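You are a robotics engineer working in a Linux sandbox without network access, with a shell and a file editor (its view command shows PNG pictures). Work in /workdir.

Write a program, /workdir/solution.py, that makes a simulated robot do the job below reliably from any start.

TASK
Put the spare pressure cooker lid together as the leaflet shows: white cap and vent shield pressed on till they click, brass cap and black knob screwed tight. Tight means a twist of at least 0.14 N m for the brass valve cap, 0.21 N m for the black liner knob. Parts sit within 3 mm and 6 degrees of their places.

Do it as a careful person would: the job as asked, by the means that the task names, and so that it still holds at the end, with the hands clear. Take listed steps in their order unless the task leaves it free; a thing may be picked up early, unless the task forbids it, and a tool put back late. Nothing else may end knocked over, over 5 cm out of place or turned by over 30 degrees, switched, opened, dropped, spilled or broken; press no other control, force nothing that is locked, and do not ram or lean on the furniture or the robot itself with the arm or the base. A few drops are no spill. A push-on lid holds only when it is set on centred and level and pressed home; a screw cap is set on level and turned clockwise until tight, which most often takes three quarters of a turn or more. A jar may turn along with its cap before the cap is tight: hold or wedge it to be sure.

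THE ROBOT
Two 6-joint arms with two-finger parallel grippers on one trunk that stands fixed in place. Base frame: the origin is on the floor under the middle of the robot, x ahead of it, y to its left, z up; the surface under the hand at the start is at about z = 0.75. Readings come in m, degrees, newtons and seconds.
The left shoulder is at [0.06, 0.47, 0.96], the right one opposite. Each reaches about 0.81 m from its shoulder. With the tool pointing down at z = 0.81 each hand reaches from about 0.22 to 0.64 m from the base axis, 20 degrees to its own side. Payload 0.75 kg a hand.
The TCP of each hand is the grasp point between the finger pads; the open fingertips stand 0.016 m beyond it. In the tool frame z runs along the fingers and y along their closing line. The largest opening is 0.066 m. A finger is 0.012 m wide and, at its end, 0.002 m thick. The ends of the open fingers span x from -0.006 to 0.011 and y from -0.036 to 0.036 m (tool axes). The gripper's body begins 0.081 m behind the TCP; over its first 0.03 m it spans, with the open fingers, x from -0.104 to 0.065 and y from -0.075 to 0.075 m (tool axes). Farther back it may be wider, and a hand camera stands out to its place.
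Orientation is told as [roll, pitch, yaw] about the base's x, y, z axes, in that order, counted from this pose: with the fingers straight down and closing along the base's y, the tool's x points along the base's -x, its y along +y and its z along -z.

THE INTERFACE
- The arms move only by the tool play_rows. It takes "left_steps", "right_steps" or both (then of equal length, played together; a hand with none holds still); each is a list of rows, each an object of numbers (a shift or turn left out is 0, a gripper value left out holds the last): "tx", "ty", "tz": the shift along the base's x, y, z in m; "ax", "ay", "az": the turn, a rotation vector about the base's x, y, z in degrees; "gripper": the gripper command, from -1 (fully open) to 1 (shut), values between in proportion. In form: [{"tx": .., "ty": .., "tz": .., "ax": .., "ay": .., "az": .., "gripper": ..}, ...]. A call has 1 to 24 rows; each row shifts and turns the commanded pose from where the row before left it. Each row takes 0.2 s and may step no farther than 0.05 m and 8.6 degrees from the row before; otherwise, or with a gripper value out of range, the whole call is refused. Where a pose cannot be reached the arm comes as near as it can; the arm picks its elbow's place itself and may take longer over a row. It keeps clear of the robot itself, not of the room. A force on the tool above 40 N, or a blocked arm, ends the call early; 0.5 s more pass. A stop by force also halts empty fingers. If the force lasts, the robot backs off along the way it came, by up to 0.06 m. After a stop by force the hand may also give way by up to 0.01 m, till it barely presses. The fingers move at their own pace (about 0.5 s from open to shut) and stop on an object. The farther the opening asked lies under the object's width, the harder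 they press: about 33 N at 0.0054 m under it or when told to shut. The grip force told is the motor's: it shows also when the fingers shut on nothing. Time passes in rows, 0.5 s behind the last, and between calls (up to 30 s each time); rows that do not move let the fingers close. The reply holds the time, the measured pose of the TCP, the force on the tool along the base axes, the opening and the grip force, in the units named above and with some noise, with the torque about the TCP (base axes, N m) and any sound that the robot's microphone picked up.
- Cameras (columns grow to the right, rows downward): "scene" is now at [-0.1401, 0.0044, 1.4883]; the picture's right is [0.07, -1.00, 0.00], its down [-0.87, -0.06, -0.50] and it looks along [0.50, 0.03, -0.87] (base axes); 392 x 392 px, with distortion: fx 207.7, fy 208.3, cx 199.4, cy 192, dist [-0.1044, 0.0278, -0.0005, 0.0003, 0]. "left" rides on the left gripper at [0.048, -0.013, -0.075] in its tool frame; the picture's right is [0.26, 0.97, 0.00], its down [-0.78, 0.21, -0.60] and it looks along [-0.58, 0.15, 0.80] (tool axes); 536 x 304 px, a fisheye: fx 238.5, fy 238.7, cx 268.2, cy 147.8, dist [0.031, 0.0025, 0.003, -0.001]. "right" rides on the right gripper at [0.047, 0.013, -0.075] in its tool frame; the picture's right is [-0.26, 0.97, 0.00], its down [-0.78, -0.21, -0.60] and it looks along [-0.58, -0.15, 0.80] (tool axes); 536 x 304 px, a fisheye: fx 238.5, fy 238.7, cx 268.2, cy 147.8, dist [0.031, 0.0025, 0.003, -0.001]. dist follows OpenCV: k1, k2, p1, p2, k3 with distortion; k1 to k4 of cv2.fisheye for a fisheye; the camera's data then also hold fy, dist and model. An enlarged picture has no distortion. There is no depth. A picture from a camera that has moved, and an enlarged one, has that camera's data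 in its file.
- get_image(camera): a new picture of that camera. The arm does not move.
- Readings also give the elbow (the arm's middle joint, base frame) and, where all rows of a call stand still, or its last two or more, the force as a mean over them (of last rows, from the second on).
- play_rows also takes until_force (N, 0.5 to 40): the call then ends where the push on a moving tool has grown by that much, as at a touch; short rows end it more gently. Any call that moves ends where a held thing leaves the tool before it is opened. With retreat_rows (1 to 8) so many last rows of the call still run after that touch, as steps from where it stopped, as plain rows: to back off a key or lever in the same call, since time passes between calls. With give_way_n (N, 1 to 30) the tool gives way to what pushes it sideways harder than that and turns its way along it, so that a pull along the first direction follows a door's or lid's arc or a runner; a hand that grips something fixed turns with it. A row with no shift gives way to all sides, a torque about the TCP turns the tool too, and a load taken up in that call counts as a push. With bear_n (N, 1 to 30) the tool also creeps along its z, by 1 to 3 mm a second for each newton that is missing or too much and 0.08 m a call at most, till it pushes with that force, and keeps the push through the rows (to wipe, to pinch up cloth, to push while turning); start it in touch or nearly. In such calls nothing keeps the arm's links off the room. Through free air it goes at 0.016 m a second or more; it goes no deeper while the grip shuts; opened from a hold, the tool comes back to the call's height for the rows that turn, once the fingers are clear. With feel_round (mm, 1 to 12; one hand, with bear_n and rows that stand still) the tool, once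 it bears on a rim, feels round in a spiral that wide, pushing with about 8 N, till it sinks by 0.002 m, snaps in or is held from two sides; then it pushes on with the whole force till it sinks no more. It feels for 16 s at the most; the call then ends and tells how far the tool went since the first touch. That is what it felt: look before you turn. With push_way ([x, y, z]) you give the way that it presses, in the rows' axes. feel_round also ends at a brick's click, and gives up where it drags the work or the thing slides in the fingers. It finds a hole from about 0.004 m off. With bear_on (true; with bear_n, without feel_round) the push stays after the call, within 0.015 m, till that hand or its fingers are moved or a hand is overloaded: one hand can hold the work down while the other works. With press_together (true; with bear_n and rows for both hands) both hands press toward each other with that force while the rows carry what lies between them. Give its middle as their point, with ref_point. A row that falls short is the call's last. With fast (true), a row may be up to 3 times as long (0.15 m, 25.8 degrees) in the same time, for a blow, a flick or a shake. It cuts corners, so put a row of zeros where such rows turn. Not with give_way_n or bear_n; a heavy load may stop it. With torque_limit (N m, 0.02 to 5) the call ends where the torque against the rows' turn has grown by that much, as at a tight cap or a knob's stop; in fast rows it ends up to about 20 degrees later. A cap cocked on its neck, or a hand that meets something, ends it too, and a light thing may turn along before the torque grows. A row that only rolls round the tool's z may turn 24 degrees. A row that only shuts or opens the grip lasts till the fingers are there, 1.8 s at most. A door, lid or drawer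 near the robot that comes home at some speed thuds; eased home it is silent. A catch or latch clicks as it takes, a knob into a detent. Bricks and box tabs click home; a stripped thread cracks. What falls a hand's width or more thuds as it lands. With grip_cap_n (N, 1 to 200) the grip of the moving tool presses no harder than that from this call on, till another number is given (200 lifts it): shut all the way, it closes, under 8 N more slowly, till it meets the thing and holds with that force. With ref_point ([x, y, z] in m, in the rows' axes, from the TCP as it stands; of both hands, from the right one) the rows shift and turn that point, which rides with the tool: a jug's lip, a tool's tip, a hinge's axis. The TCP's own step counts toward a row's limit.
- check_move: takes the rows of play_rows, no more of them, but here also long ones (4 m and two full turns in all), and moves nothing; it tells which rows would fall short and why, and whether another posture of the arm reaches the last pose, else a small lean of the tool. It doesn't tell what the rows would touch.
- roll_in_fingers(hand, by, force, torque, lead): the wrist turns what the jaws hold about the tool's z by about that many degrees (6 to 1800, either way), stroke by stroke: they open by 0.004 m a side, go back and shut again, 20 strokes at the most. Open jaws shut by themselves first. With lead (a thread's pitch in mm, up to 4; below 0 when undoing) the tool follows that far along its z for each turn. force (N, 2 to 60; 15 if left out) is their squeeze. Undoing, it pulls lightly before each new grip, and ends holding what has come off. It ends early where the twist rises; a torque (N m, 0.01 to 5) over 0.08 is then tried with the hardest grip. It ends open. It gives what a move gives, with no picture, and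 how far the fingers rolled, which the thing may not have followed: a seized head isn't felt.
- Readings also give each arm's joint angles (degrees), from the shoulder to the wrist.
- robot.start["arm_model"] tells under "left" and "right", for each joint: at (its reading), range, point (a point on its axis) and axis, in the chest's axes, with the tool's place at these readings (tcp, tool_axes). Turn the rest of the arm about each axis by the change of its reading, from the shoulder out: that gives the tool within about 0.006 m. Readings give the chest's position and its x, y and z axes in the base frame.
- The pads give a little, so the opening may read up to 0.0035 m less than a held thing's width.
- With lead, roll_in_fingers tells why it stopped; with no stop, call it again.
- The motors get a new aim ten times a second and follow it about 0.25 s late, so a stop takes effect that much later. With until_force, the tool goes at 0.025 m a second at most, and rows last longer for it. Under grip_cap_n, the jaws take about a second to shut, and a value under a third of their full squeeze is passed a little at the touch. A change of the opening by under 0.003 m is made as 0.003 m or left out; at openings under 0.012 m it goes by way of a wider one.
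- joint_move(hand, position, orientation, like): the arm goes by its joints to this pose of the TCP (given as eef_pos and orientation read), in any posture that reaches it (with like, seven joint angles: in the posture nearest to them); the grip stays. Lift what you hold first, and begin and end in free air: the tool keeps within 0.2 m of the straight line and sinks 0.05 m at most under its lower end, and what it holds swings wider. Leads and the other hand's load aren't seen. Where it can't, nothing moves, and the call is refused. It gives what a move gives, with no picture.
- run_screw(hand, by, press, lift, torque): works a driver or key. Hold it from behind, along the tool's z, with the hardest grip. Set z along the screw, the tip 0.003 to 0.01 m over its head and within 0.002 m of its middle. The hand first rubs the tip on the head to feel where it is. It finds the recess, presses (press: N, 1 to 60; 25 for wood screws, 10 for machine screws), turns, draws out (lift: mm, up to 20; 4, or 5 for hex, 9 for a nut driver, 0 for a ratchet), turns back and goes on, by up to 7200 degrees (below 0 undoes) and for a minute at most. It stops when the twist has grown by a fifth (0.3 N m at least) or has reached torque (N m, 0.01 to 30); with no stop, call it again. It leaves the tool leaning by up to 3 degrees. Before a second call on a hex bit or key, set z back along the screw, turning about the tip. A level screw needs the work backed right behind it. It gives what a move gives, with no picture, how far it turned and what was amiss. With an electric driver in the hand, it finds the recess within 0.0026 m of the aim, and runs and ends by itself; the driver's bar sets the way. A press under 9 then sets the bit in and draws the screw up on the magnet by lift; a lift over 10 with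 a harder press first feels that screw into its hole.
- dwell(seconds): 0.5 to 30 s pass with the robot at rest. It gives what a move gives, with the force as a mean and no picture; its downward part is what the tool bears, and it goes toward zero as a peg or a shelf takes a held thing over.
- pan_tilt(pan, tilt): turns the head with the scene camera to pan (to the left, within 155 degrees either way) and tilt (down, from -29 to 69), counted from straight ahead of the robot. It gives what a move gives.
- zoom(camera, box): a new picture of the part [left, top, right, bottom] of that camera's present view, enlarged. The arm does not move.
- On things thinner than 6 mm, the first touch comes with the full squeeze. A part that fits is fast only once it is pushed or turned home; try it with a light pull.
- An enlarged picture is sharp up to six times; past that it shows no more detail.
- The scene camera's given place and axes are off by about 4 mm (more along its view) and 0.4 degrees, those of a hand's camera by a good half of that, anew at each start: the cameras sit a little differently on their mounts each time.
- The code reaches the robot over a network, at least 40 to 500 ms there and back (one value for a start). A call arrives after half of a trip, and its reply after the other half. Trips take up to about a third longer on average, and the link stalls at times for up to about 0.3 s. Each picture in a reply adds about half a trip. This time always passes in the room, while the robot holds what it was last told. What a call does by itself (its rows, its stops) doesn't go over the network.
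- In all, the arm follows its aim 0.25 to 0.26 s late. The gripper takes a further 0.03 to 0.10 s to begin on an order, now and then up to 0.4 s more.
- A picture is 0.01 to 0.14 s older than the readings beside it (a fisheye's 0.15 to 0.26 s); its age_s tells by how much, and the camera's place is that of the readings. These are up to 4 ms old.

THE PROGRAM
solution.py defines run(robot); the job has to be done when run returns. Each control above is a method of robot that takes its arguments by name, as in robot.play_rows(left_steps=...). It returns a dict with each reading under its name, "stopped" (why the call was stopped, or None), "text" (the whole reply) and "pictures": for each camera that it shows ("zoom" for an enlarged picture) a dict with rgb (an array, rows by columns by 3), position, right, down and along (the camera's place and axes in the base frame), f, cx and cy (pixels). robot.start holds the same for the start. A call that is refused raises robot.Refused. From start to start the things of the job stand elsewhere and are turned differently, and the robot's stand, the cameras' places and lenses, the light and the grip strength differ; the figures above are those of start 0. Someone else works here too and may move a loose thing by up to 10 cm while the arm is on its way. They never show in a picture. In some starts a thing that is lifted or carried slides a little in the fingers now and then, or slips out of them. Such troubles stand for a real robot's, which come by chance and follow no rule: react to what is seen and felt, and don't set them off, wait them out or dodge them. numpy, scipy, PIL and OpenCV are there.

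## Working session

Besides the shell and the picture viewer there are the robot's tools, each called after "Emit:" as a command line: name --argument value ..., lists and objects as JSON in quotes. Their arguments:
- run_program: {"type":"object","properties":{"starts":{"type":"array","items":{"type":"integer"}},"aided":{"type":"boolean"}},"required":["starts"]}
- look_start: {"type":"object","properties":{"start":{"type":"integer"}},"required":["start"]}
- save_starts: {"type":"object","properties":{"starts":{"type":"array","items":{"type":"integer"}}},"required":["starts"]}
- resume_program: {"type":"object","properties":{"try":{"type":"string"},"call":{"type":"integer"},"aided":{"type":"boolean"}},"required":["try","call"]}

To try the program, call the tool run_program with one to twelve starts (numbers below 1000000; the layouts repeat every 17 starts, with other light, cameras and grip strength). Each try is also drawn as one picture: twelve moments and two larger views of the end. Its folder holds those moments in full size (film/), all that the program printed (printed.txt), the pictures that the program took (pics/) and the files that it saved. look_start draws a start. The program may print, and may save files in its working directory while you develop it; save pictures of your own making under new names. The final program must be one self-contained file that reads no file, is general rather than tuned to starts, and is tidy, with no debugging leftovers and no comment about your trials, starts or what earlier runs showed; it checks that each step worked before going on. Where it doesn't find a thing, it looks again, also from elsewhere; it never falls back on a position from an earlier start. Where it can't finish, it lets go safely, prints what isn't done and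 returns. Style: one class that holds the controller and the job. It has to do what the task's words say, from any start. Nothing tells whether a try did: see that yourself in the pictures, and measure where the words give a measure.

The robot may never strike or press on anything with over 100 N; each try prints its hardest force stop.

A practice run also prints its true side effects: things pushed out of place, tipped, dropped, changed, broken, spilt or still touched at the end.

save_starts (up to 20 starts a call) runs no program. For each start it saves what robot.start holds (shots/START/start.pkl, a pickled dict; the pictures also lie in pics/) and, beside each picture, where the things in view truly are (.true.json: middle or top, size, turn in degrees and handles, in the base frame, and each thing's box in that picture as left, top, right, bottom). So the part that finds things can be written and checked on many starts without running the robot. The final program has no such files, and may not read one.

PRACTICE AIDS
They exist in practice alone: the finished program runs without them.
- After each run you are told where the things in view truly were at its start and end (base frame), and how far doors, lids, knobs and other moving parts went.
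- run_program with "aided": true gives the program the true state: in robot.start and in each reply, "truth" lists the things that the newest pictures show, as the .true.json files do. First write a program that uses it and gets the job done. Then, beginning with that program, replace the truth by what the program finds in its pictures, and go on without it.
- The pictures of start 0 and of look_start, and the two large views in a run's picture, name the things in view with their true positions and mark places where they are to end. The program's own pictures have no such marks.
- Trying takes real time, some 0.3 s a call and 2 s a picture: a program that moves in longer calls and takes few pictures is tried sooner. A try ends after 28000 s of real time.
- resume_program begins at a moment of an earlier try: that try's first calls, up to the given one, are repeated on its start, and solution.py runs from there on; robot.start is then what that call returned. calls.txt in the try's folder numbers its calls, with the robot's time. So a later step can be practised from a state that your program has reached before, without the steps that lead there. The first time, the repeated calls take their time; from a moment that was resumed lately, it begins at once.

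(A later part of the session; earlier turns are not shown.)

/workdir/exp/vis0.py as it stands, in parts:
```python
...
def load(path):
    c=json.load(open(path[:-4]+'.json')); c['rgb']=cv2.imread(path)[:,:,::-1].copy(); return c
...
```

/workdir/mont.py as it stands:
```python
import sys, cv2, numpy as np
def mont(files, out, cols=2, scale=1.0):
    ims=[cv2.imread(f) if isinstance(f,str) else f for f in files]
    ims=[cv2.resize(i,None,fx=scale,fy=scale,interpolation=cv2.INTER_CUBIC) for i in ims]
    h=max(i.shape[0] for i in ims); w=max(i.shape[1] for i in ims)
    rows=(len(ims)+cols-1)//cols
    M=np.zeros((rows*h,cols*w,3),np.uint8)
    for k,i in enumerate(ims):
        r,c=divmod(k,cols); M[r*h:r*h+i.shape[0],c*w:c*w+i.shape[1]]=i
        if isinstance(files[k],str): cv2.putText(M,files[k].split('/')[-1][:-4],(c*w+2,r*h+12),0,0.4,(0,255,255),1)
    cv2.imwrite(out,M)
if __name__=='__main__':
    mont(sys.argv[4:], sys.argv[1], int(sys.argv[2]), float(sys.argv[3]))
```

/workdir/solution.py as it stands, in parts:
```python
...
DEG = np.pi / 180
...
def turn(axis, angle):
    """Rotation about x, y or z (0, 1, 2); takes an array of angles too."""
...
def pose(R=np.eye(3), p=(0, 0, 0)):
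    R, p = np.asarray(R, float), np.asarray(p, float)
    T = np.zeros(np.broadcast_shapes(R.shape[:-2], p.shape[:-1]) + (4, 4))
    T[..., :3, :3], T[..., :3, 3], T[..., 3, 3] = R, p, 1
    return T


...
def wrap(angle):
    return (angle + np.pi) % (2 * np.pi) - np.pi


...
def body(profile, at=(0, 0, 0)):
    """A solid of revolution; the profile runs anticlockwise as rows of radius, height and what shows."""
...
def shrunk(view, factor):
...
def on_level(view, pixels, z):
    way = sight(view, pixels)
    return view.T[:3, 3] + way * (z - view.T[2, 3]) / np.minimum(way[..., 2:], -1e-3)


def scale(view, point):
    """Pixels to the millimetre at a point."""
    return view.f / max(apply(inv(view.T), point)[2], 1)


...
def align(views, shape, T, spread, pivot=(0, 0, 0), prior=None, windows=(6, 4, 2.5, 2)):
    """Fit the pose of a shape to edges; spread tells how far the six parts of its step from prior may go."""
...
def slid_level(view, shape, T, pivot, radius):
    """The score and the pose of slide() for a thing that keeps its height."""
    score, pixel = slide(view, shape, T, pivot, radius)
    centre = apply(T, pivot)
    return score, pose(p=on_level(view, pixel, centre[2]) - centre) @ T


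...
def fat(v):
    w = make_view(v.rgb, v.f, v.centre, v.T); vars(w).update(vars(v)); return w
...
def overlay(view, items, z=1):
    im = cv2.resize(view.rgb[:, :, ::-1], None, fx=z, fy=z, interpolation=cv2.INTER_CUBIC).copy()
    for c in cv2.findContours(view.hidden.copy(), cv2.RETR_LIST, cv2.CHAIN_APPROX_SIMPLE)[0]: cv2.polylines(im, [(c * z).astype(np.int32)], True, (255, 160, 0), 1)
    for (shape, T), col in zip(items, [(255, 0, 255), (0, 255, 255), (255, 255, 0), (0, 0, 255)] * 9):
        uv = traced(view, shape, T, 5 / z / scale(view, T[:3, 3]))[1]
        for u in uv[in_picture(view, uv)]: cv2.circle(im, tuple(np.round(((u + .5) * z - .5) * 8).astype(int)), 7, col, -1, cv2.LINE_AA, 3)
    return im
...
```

View /workdir/tmp/a.png

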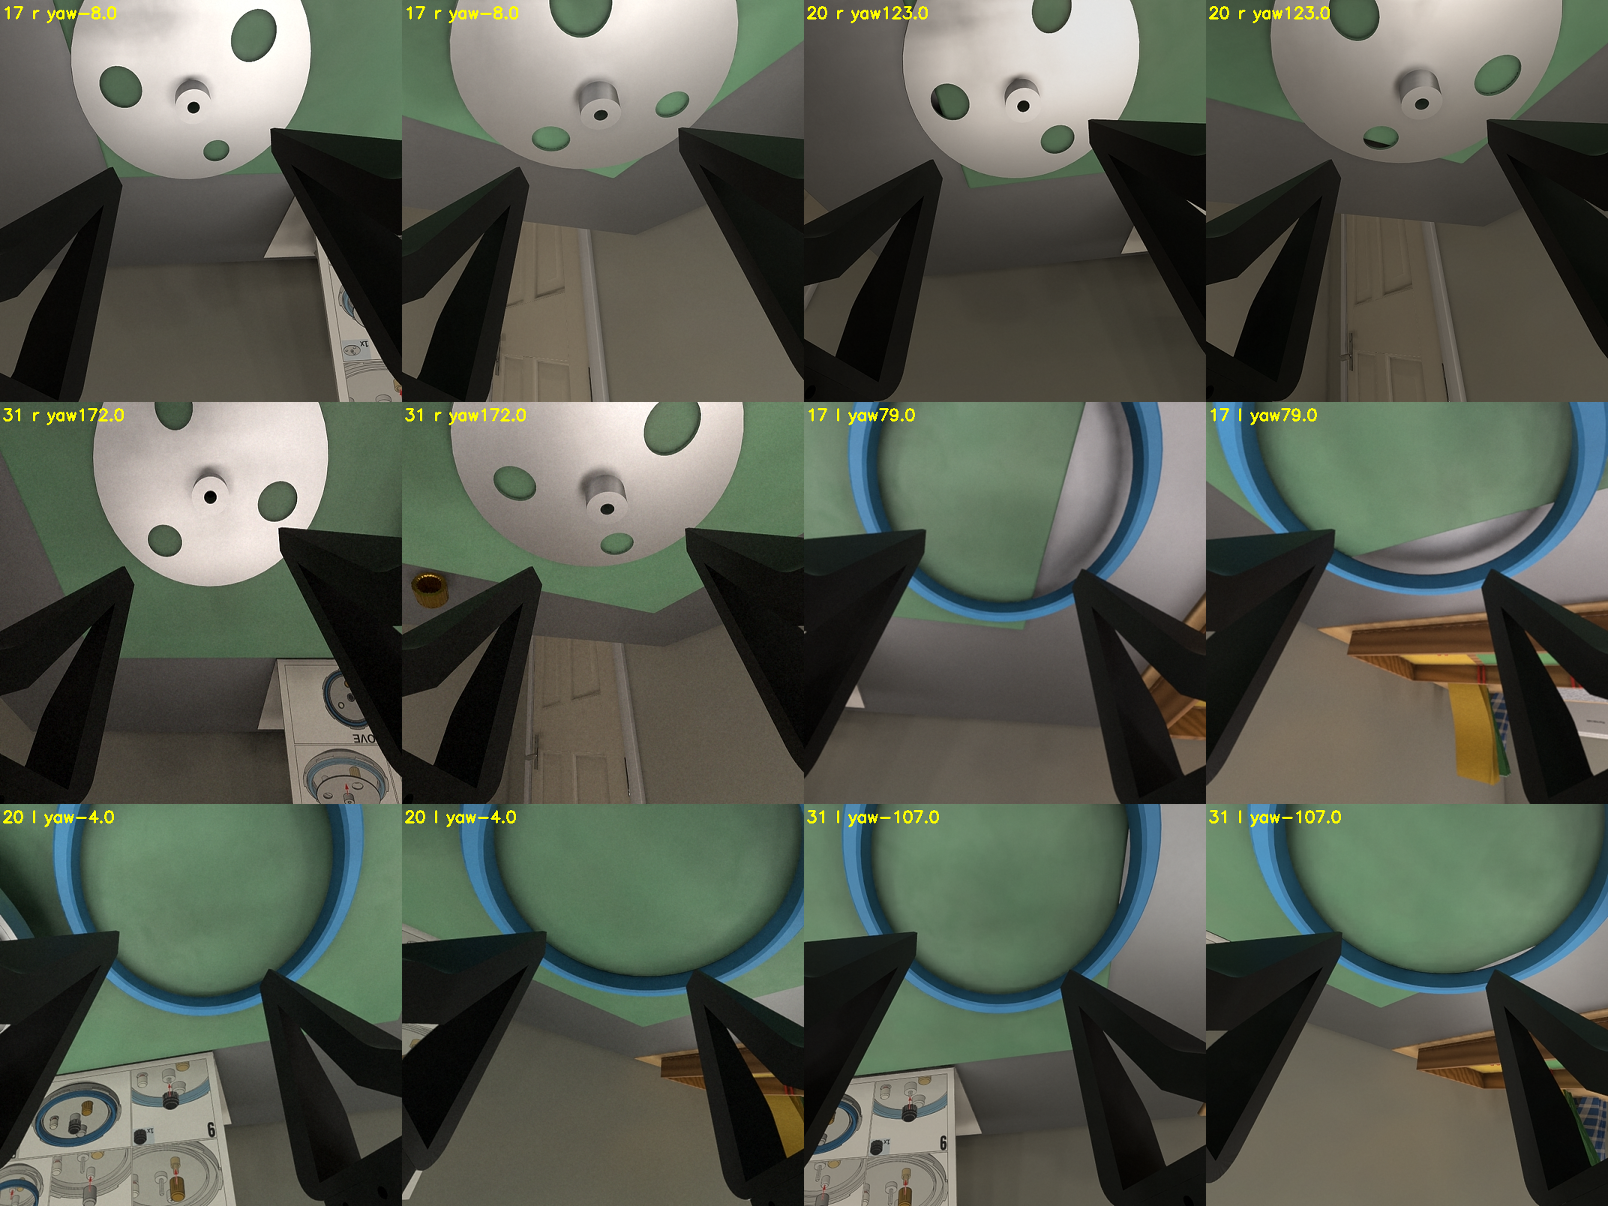

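```bash
cd /workdir; cat > tmp/p3.py <<'E'
import pickle,sys,glob
sys.path.insert(0,'.')
from solution import *
from mont import mont
name=sys.argv[1]
if 'plate' in name:
    x0=np.array([85,2,12,4.3,17,13.5,16,-52,0,30,-46,32,44.]); H=18
    def make(x):
        hole=lambda r,at: body([(r,0,0),(r+.3,0,0),(r+.3,x[1],0),(r,x[1],1)],np.r_[at,0])
        return [body([(x[3],0,0),(x[0],0,0),(x[0],x[1],1),(x[2],x[1],2),(x[2],18,1),(x[3],18,1)])]+[hole(x[4+k],x[7+2*k:9+2*k]) for k in range(3)]
    steps=np.r_[np.full(7,.6),0,0,np.full(4,.6)]; steps[7]=.6
else:
    x0=np.array([94,104,17,102,96,17.]); H=20
    def make(x): return [body([(x[0],0,1),(x[1],0,3),(x[1],x[2],1),(x[3],20,1),(x[4],20,1),(x[0],x[5],1)])]
    steps=np.full(6,.8)
piv=np.array([0,0,H/2]); D=[]; spread=[9,9,1.5]+[.7*DEG,.7*DEG,10*DEG]
for d in sorted(glob.glob('runs/01[34]_start*')):
    try: P=pickle.load(open(d+'/parts.pkl','rb'))
    except: continue
    for n,h,v,t in P:
        if n!=name: continue
        v=fat(v); c=np.array(t['centre'])*1000
        sh=make(x0); sm=shrunk(v,1/scale(v,c))
        Rs=[turn(2,a) for a in (np.arange(60)*6*DEG if 'plate' in name else [0])]
        st=sorted([slid_level(sm,sh,pose(R,c-R@piv),piv,10) for R in Rs],key=lambda s:-s[0])[:3]
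        f=max([align([sm],sh,T,spread,piv) for _,T in st],key=lambda f:f.score)
        D.append([v,f.T,f.T,f.score]); print(d[14:],round(f.score,2),t['yaw'],round(wrap(np.arctan2(f.T[1,0],f.T[0,0])-t['yaw']*DEG)/DEG),end=' | ')
x=x0.copy()
def ev(x,w,keep=False):
    sh=make(x); S=[]
    for d in D[::2] if not keep else D:
        f=align([d[0]],sh,d[1],spread,piv,prior=d[2],windows=(w,))
        if keep: d[1]=f.T
        S.append(f.score)
    return np.mean(S)
for it,w in enumerate((5,4,3,3,2)):
    ev(x,w,True); best=ev(x,w)
    for k in range(len(x)):
        if steps[k]==0: continue
        for s in (1,-1):
            for mul in (2,1,1,.5):
                y=x.copy(); y[k]+=s*steps[k]*mul*.7**it; e=ev(y,w)
                if e>best: best,x=e,y
    print(np.round(x,2),best)
mont([overlay(d[0],[(make(x),d[1])],2)[:700,100:1000] for d in D[:2]],'tmp/prof_%s.png'%name.split()[-1],2,1)
E
(OMP_NUM_THREADS=1 python3 tmp/p3.py 'aluminum liner plate' > tmp/o1 &  OMP_NUM_THREADS=1 python3 tmp/p3.py 'blue sealing ring' > tmp/o2; wait); cat tmp/o1 tmp/o2; python3 mont.py tmp/f.png 1 1 tmp/prof_plate.png tmp/prof_ring.png
```

```text
2 0.63 -82.0 93 | 2 0.59 -82.0 88 | 17 0.59 -8.0 87 | 17 0.59 -8.0 88 | 18 0.6 14.0 87 | 18 0.52 14.0 88 | 19 0.62 -82.0 93 | 19 0.58 -82.0 88 | 20 0.6 123.0 93 | 20 0.54 123.0 89 | 25 0.6 142.0 92 | 25 0.55 142.0 92 | 26 0.57 101.0 92 | 26 0.54 101.0 92 | 27 0.59 -1.0 88 | 27 0.58 -1.0 88 | 28 0.57 -146.0 91 | 28 0.57 -146.0 91 | 30 0.58 -12.0 89 | 30 0.58 -12.0 89 | 31 0.61 172.0 -34 | 31 0.58 172.0 92 | 33 0.58 -173.0 87 | 33 0.56 -173.0 92 | [ 83.5   4.7  12.6   4.   15.8  10.8  13.3 -53.2   0.   29.7 -45.4  31.4  43.4] 0.5873786105120159
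[ 83.08   3.44  12.81   4.    16.22  11.64  14.14 -53.2    0.    29.7  -45.19  31.4   43.4 ] 0.6930866760261946
[ 83.08   3.29  12.81   4.    16.07  11.64  13.99 -52.91   0.    29.7  -45.19  31.4   43.4 ] 0.7060063941901115
[ 83.08   3.19  12.81   4.    15.66  11.64  14.1  -52.49   0.    29.7  -45.19  31.4   43.4 ] 0.7147503366038935
[ 83.15   3.19  12.81   4.07  15.37  11.57  14.02 -52.28   0.    29.7  -45.19  31.4   43.47] 0.725585695327537
2 0.54 90.0 -90 | 2 0.53 90.0 -90 | 17 0.54 79.0 -79 | 17 0.58 79.0 -79 | 18 0.57 -171.0 171 | 18 0.61 -171.0 171 | 19 0.53 90.0 -90 | 19 0.55 90.0 -90 | 20 0.55 -4.0 4 | 20 0.56 -4.0 4 | 25 0.51 165.0 -165 | 25 0.57 165.0 -165 | 26 0.57 -117.0 117 | 26 0.59 -117.0 117 | 27 0.55 -81.0 81 | 27 0.59 -81.0 81 | 28 0.56 -78.0 78 | 28 0.61 -78.0 78 | 30 0.55 67.0 -67 | 30 0.61 67.0 -67 | 31 0.52 -107.0 107 | 31 0.58 -107.0 107 | 33 0.52 93.0 -93 | 33 0.57 93.0 -93 | [ 93.2 104.4  17.  102.   94.4  16.6] 0.6535875821296381
[ 93.48 104.12  17.   101.72  94.68  16.04] 0.7190041304278795
[ 93.48 104.12  17.   101.72  94.48  16.04] 0.7248504334802508
[ 93.48 103.98  17.   101.72  94.48  16.04] 0.7252657194037173
[ 93.48 103.98  17.   101.62  94.48  16.04] 0.7253120227105443
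```

View /workdir/tmp/f.png

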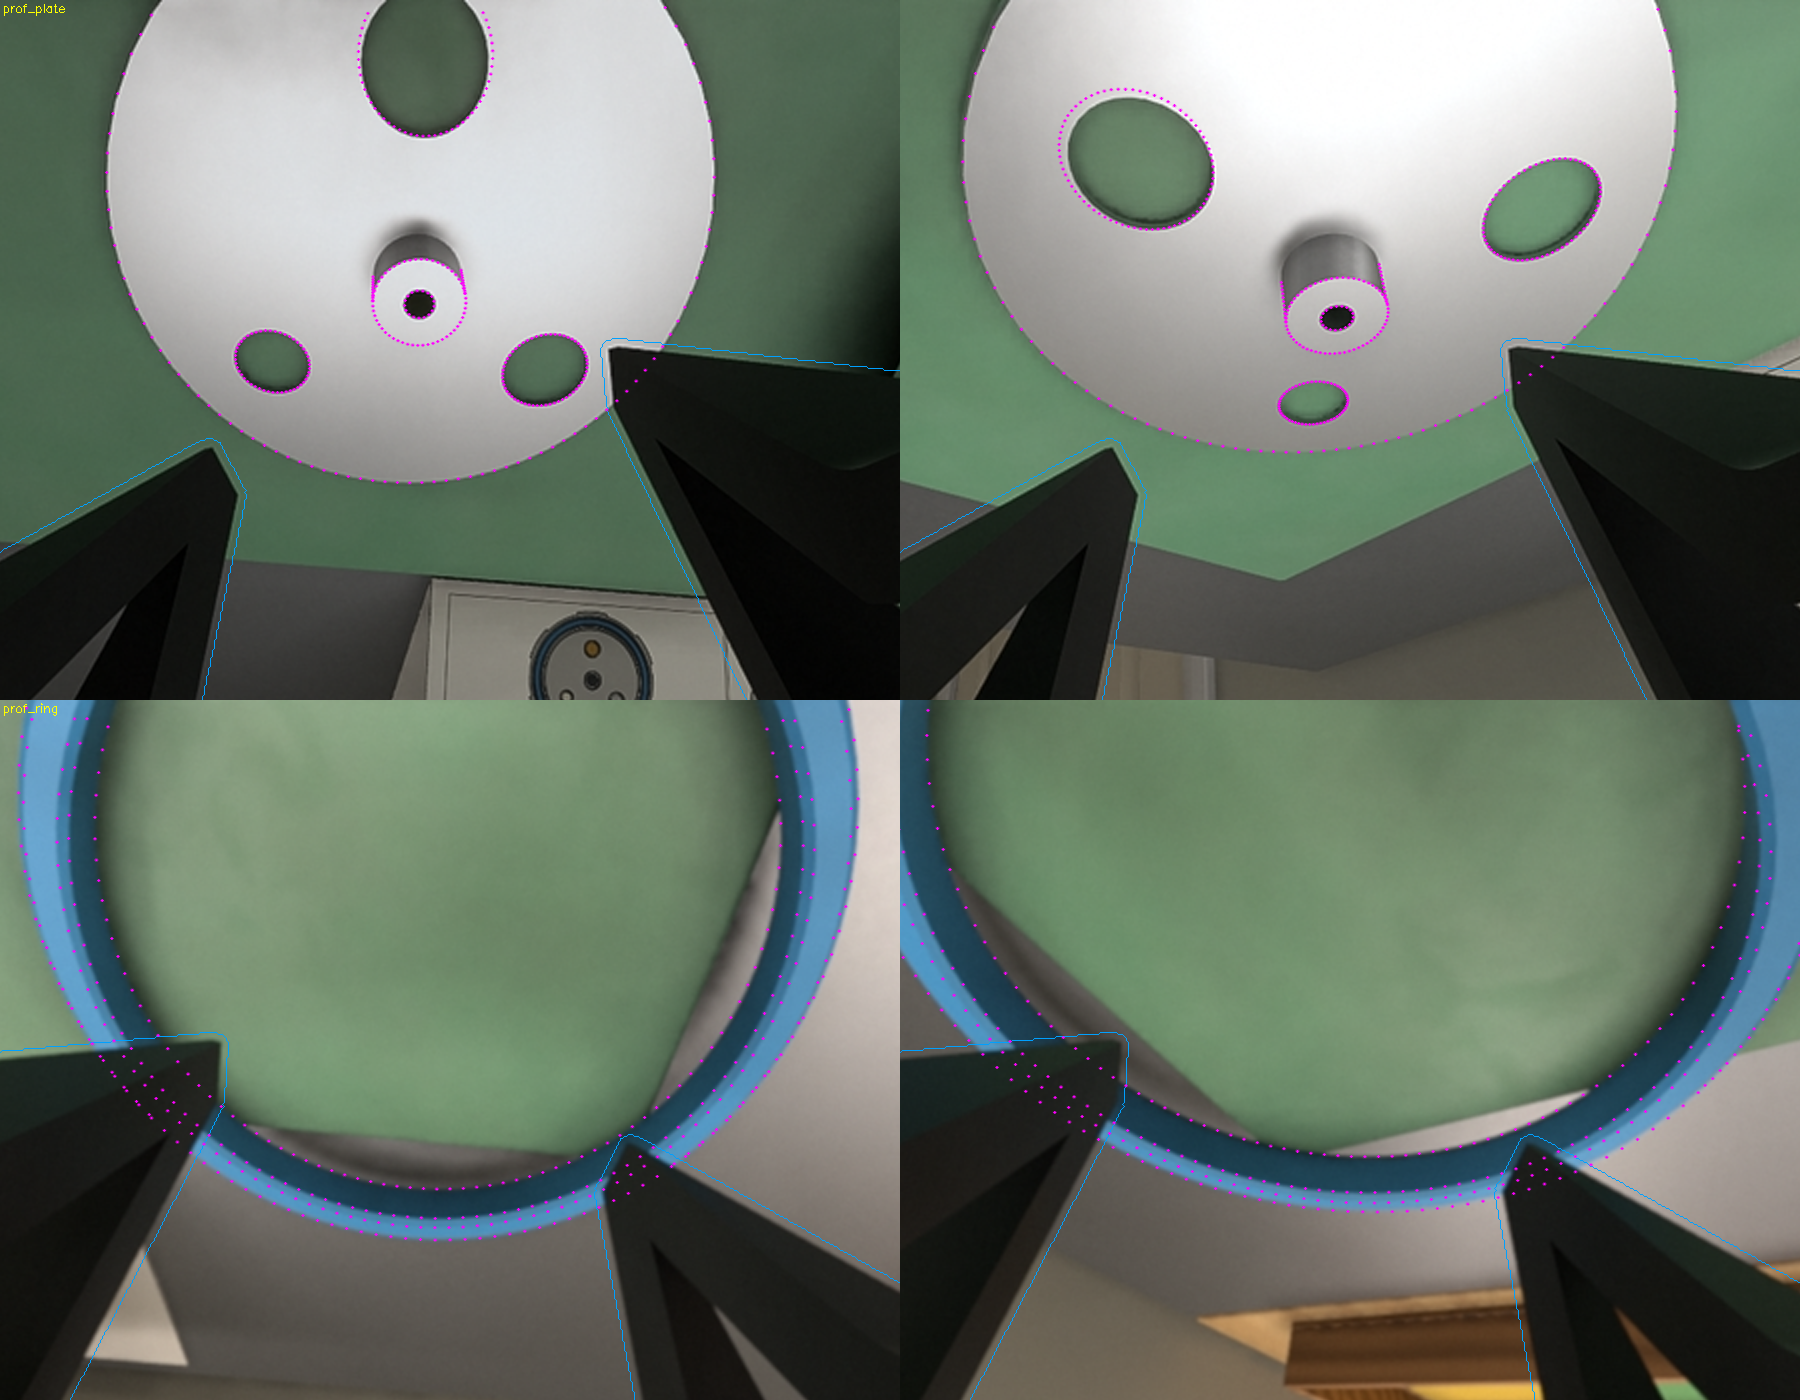

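```bash
cd /workdir; sed -i 's/x0=np.array(\[85,2,12,4.3,17,13.5,16,-52,0,30,-46,32,44.\])/x0=np.array([85,2,13,4.2,14.8,11.6,14.3,-52,0,30,-46,32,44.])/; s/steps=np.r_\[np.full(7,.6),0,0,np.full(4,.6)\]; steps\[7\]=.6/steps=np.r_[float(sys.argv[2]),np.full(6,.4),.3,0,np.full(4,.3)]/' tmp/p3.py; sed -i 's/x0=np.array(\[94,104,17,102,96,17.\])/x0=np.array([93.5,104,18.5,102.5,95,18.])/' tmp/p3.py
(OMP_NUM_THREADS=1 python3 tmp/p3.py 'aluminum liner plate' .4 > tmp/o1 &  OMP_NUM_THREADS=1 python3 tmp/p3.py 'blue sealing ring' > tmp/o2; wait); cat tmp/o1 tmp/o2; python3 mont.py tmp/f.png 1 1 tmp/prof_plate.png tmp/prof_ring.png
```

```text
2 0.84 -82.0 90 | 2 0.8 -82.0 90 | 17 0.81 -8.0 90 | 17 0.77 -8.0 90 | 18 0.84 14.0 90 | 18 0.7 14.0 90 | 19 0.84 -82.0 90 | 19 0.8 -82.0 90 | 20 0.81 123.0 91 | 20 0.75 123.0 91 | 25 0.82 142.0 90 | 25 0.74 142.0 89 | 26 0.79 101.0 89 | 26 0.72 101.0 90 | 27 0.82 -1.0 90 | 27 0.77 -1.0 90 | 28 0.81 -146.0 89 | 28 0.74 -146.0 89 | 30 0.82 -12.0 91 | 30 0.78 -12.0 91 | 31 0.83 172.0 90 | 31 0.76 172.0 90 | 33 0.8 -173.0 89 | 33 0.73 -173.0 89 | [ 84.2    3.2   13.     4.2   14.8   11.8   14.3  -51.85   0.    30.   -45.85  32.    44.  ] 0.819925138683319
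[ 84.34   2.92  13.     4.06  14.8   11.8   14.3  -52.06   0.    30.   -45.96  32.    44.  ] 0.8244406826353466
[ 84.44   2.92  13.1    4.16  14.8   11.8   14.3  -52.06   0.    30.   -46.03  32.07  44.  ] 0.8331352214879573
[ 84.51   2.92  13.1    4.09  14.8   11.8   14.3  -52.06   0.    30.   -46.08  32.07  44.05] 0.8339236032100815
[ 84.55   2.92  13.1    4.14  14.8   11.8   14.3  -52.13   0.    30.04 -46.08  32.07  44.05] 0.8342015420943967
2 0.62 90.0 -90 | 2 0.6 90.0 -90 | 17 0.64 79.0 -79 | 17 0.63 79.0 -79 | 18 0.69 -171.0 171 | 18 0.66 -171.0 171 | 19 0.62 90.0 -90 | 19 0.62 90.0 -90 | 20 0.65 -4.0 4 | 20 0.64 -4.0 4 | 25 0.63 165.0 -165 | 25 0.65 165.0 -165 | 26 0.67 -117.0 117 | 26 0.66 -117.0 117 | 27 0.65 -81.0 81 | 27 0.62 -81.0 81 | 28 0.67 -78.0 78 | 28 0.64 -78.0 78 | 30 0.65 67.0 -67 | 30 0.64 67.0 -67 | 31 0.65 -107.0 107 | 31 0.65 -107.0 107 | 33 0.66 93.0 -93 | 33 0.64 93.0 -93 | [ 93.1 104.   18.1 102.5  95.   17.6] 0.6268595885194338
[ 93.38 104.    18.1  102.22  95.    16.48] 0.6620950475137165
[ 93.77 104.    17.71 102.22  95.    16.09] 0.7198720677500482
[ 93.91 104.14  17.57 102.22  95.    16.09] 0.7248245274700431
[ 93.91 104.23  17.47 102.22  95.    16.09] 0.7266055696830134
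```

```bash
cd /workdir; python3 - <<'E'
import pickle
from solution import *
from mont import mont
V,tr=pickle.load(open('runs/014_start26/scene.pkl','rb'))
print([(round(v.f),v.rgb.shape) for v in V])
ims=[v.rgb[:,:,::-1].copy() for v in V]
mont(ims[10:5:-1]+ims[5:0:-1]+[ims[0]],'tmp/a.png',5,1)
E
```

```text
[(205, (392, 392, 3)), (712, (392, 392, 3)), (764, (392, 392, 3)), (784, (392, 392, 3)), (762, (392, 392, 3)), (710, (392, 392, 3)), (739, (392, 392, 3)), (779, (392, 392, 3)), (793, (392, 392, 3)), (778, (392, 392, 3)), (737, (392, 392, 3))]
```

View /workdir/tmp/a.png

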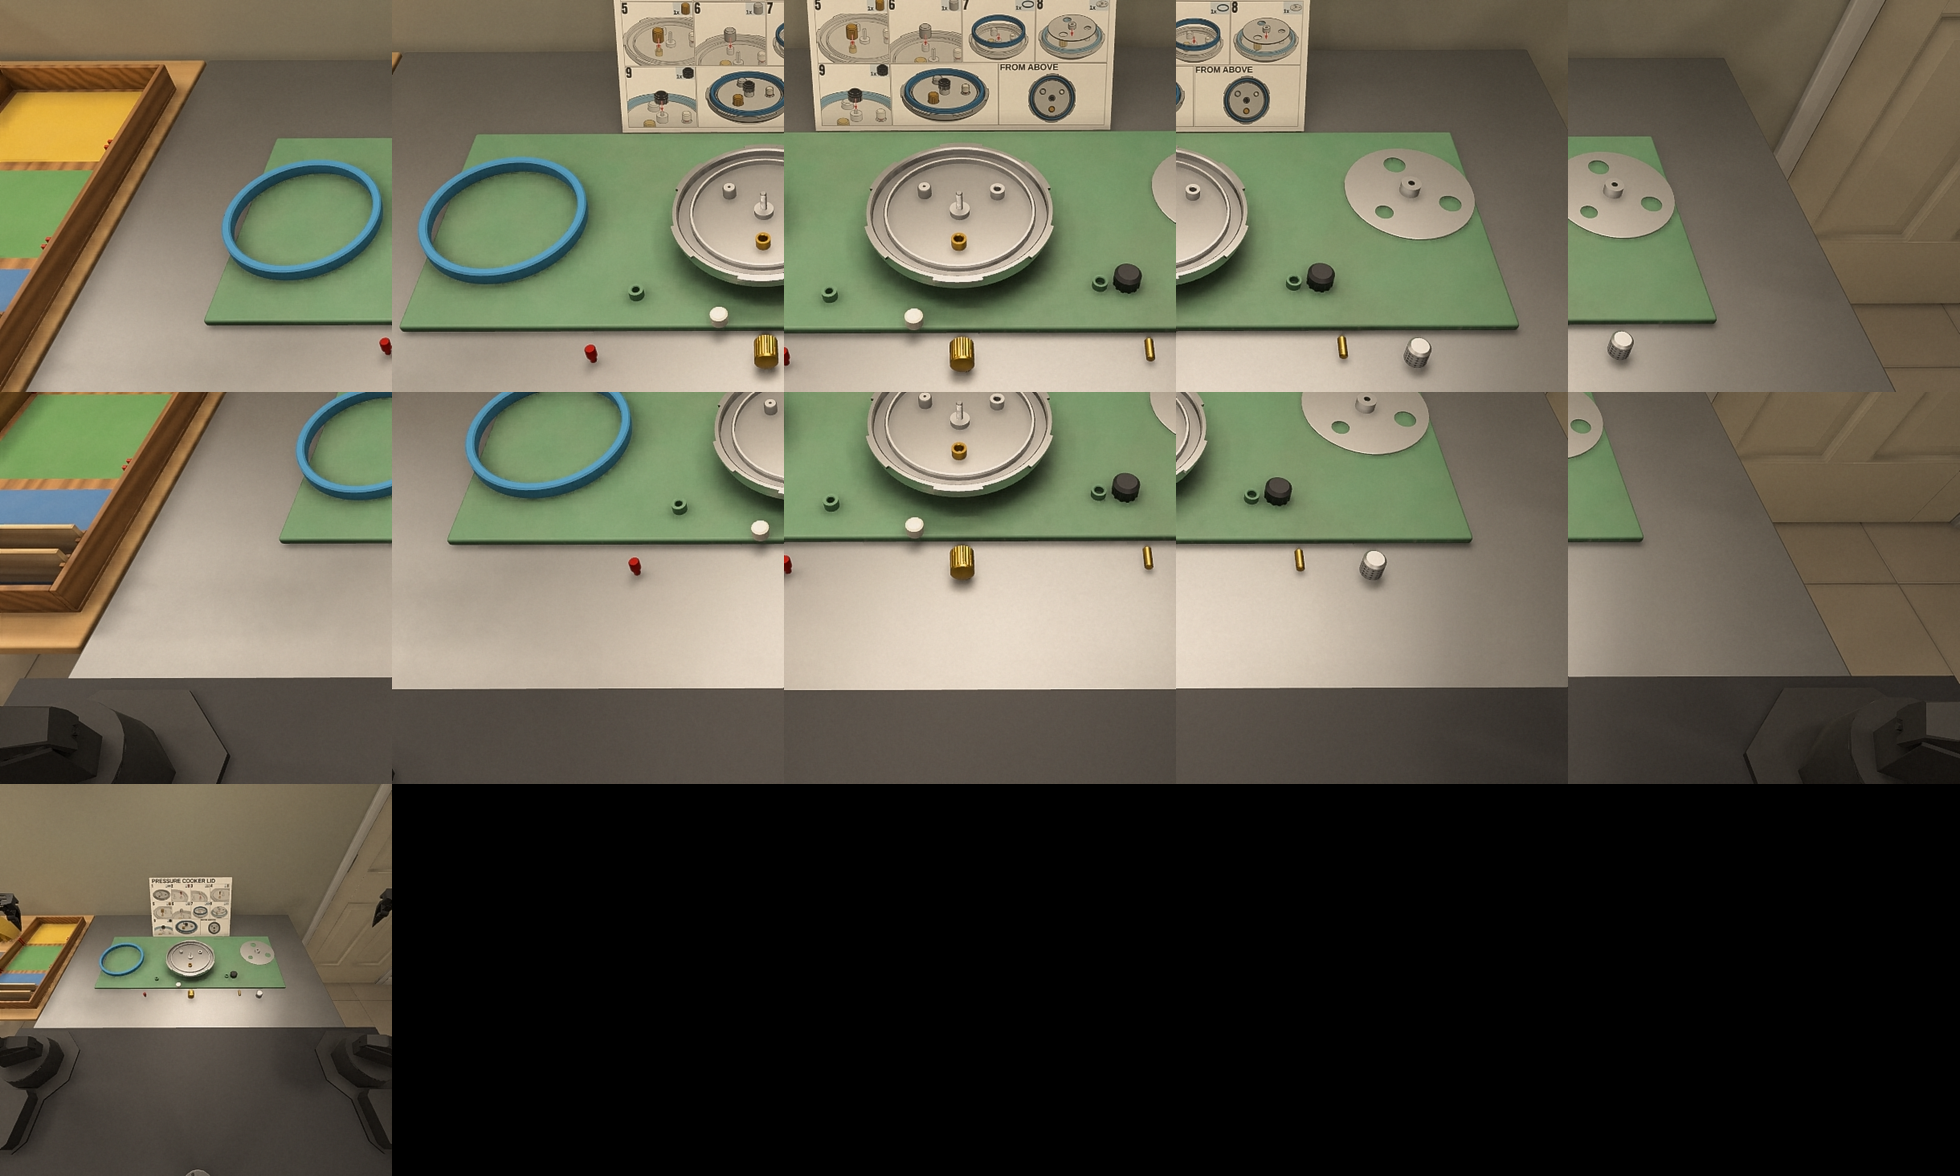

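```bash
cd /workdir; python3 - <<'E'
import json,glob
for s in (0,7,9):
    seen={}
    for f in glob.glob(f'shots/{s}/**/*.true.json',recursive=True):
        d=json.load(open(f)); d=d if isinstance(d,list) else d.get('things',d)
        for t in d: seen[t['name']]=t
    print(s,[(k,t.get('centre'),t.get('size'),t.get('yaw')) for k,t in seen.items() if not any(w in k for w in ('float','plunger','cap','shield','knob','ring','plate'))])
E
cat runs/014_start26/printed.txt | head -30; grep -i -m3 leaflet -r runs/*/log.txt runs/*/printed.txt | head -3
```

```text
0 [('spare cooker lid', [0.538, 0.03, 0.797], [0.224, 0.224, 0.071], -90.0), ('green prep board', [0.563, 0.03, 0.762], [0.84, 0.34, 0.024], -90.0)]
7 [('spare cooker lid', [0.538, -0.17, 0.797], [0.224, 0.224, 0.071], -90.0), ('green prep board', [0.563, -0.17, 0.762], [0.84, 0.34, 0.024], -90.0)]
9 [('spare cooker lid', [0.538, 0.03, 0.797], [0.224, 0.224, 0.071], -90.0), ('green prep board', [0.563, 0.03, 0.762], [0.84, 0.34, 0.024], -90.0)]
```

```bash
cd /workdir; python3 - <<'E'
import pickle
from solution import *
V,tr=pickle.load(open('runs/014_start26/scene.pkl','rb'))
v=V[8]; print(on_level(v,np.array([[31.,131],[327,129]]),750))
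v=V[0]; b=on_level(v,np.array([[152.,152],[229.5,152]]),750); print(b)
for z in (850,880,900,920,950): 
    t=on_level(v,np.array([[149.5,93.5],[232.5,93.5]]),z); print(z,t,t[0,1]-t[1,1])
v=V[10]; print(on_level(v,np.array([[170.,65],[90,262],[140,230]]),810))
v=V[5]; print(on_level(v,np.array([[207.,15],[108,192]]),810))
E
```

```text
[[ 747.68  241.82  750.  ]
 [ 752.38 -186.49  750.  ]]
[[ 751.62  247.19  750.  ]
 [ 751.92 -186.91  750.  ]]
850 [[1244.9   319.37  850.  ]
 [1245.28 -248.76  850.  ]] 568.1310277639894
880 [[1181.93  304.72  880.  ]
 [1182.29 -237.34  880.  ]] 542.0619992645711
900 [[1139.94  294.95  900.  ]
 [1140.29 -229.73  900.  ]] 524.6826469316256
920 [[1097.96  285.19  920.  ]
 [1098.3  -222.12  920.  ]] 507.30329459868005
950 [[1034.99  270.54  950.  ]
 [1035.31 -210.7   950.  ]] 481.23426609926173
[[850.59 635.72 810.  ]
 [445.41 586.19 810.  ]
 [498.02 545.71 810.  ]]
[[582.19 593.04 810.  ]
 [297.13 590.68 810.  ]]
```

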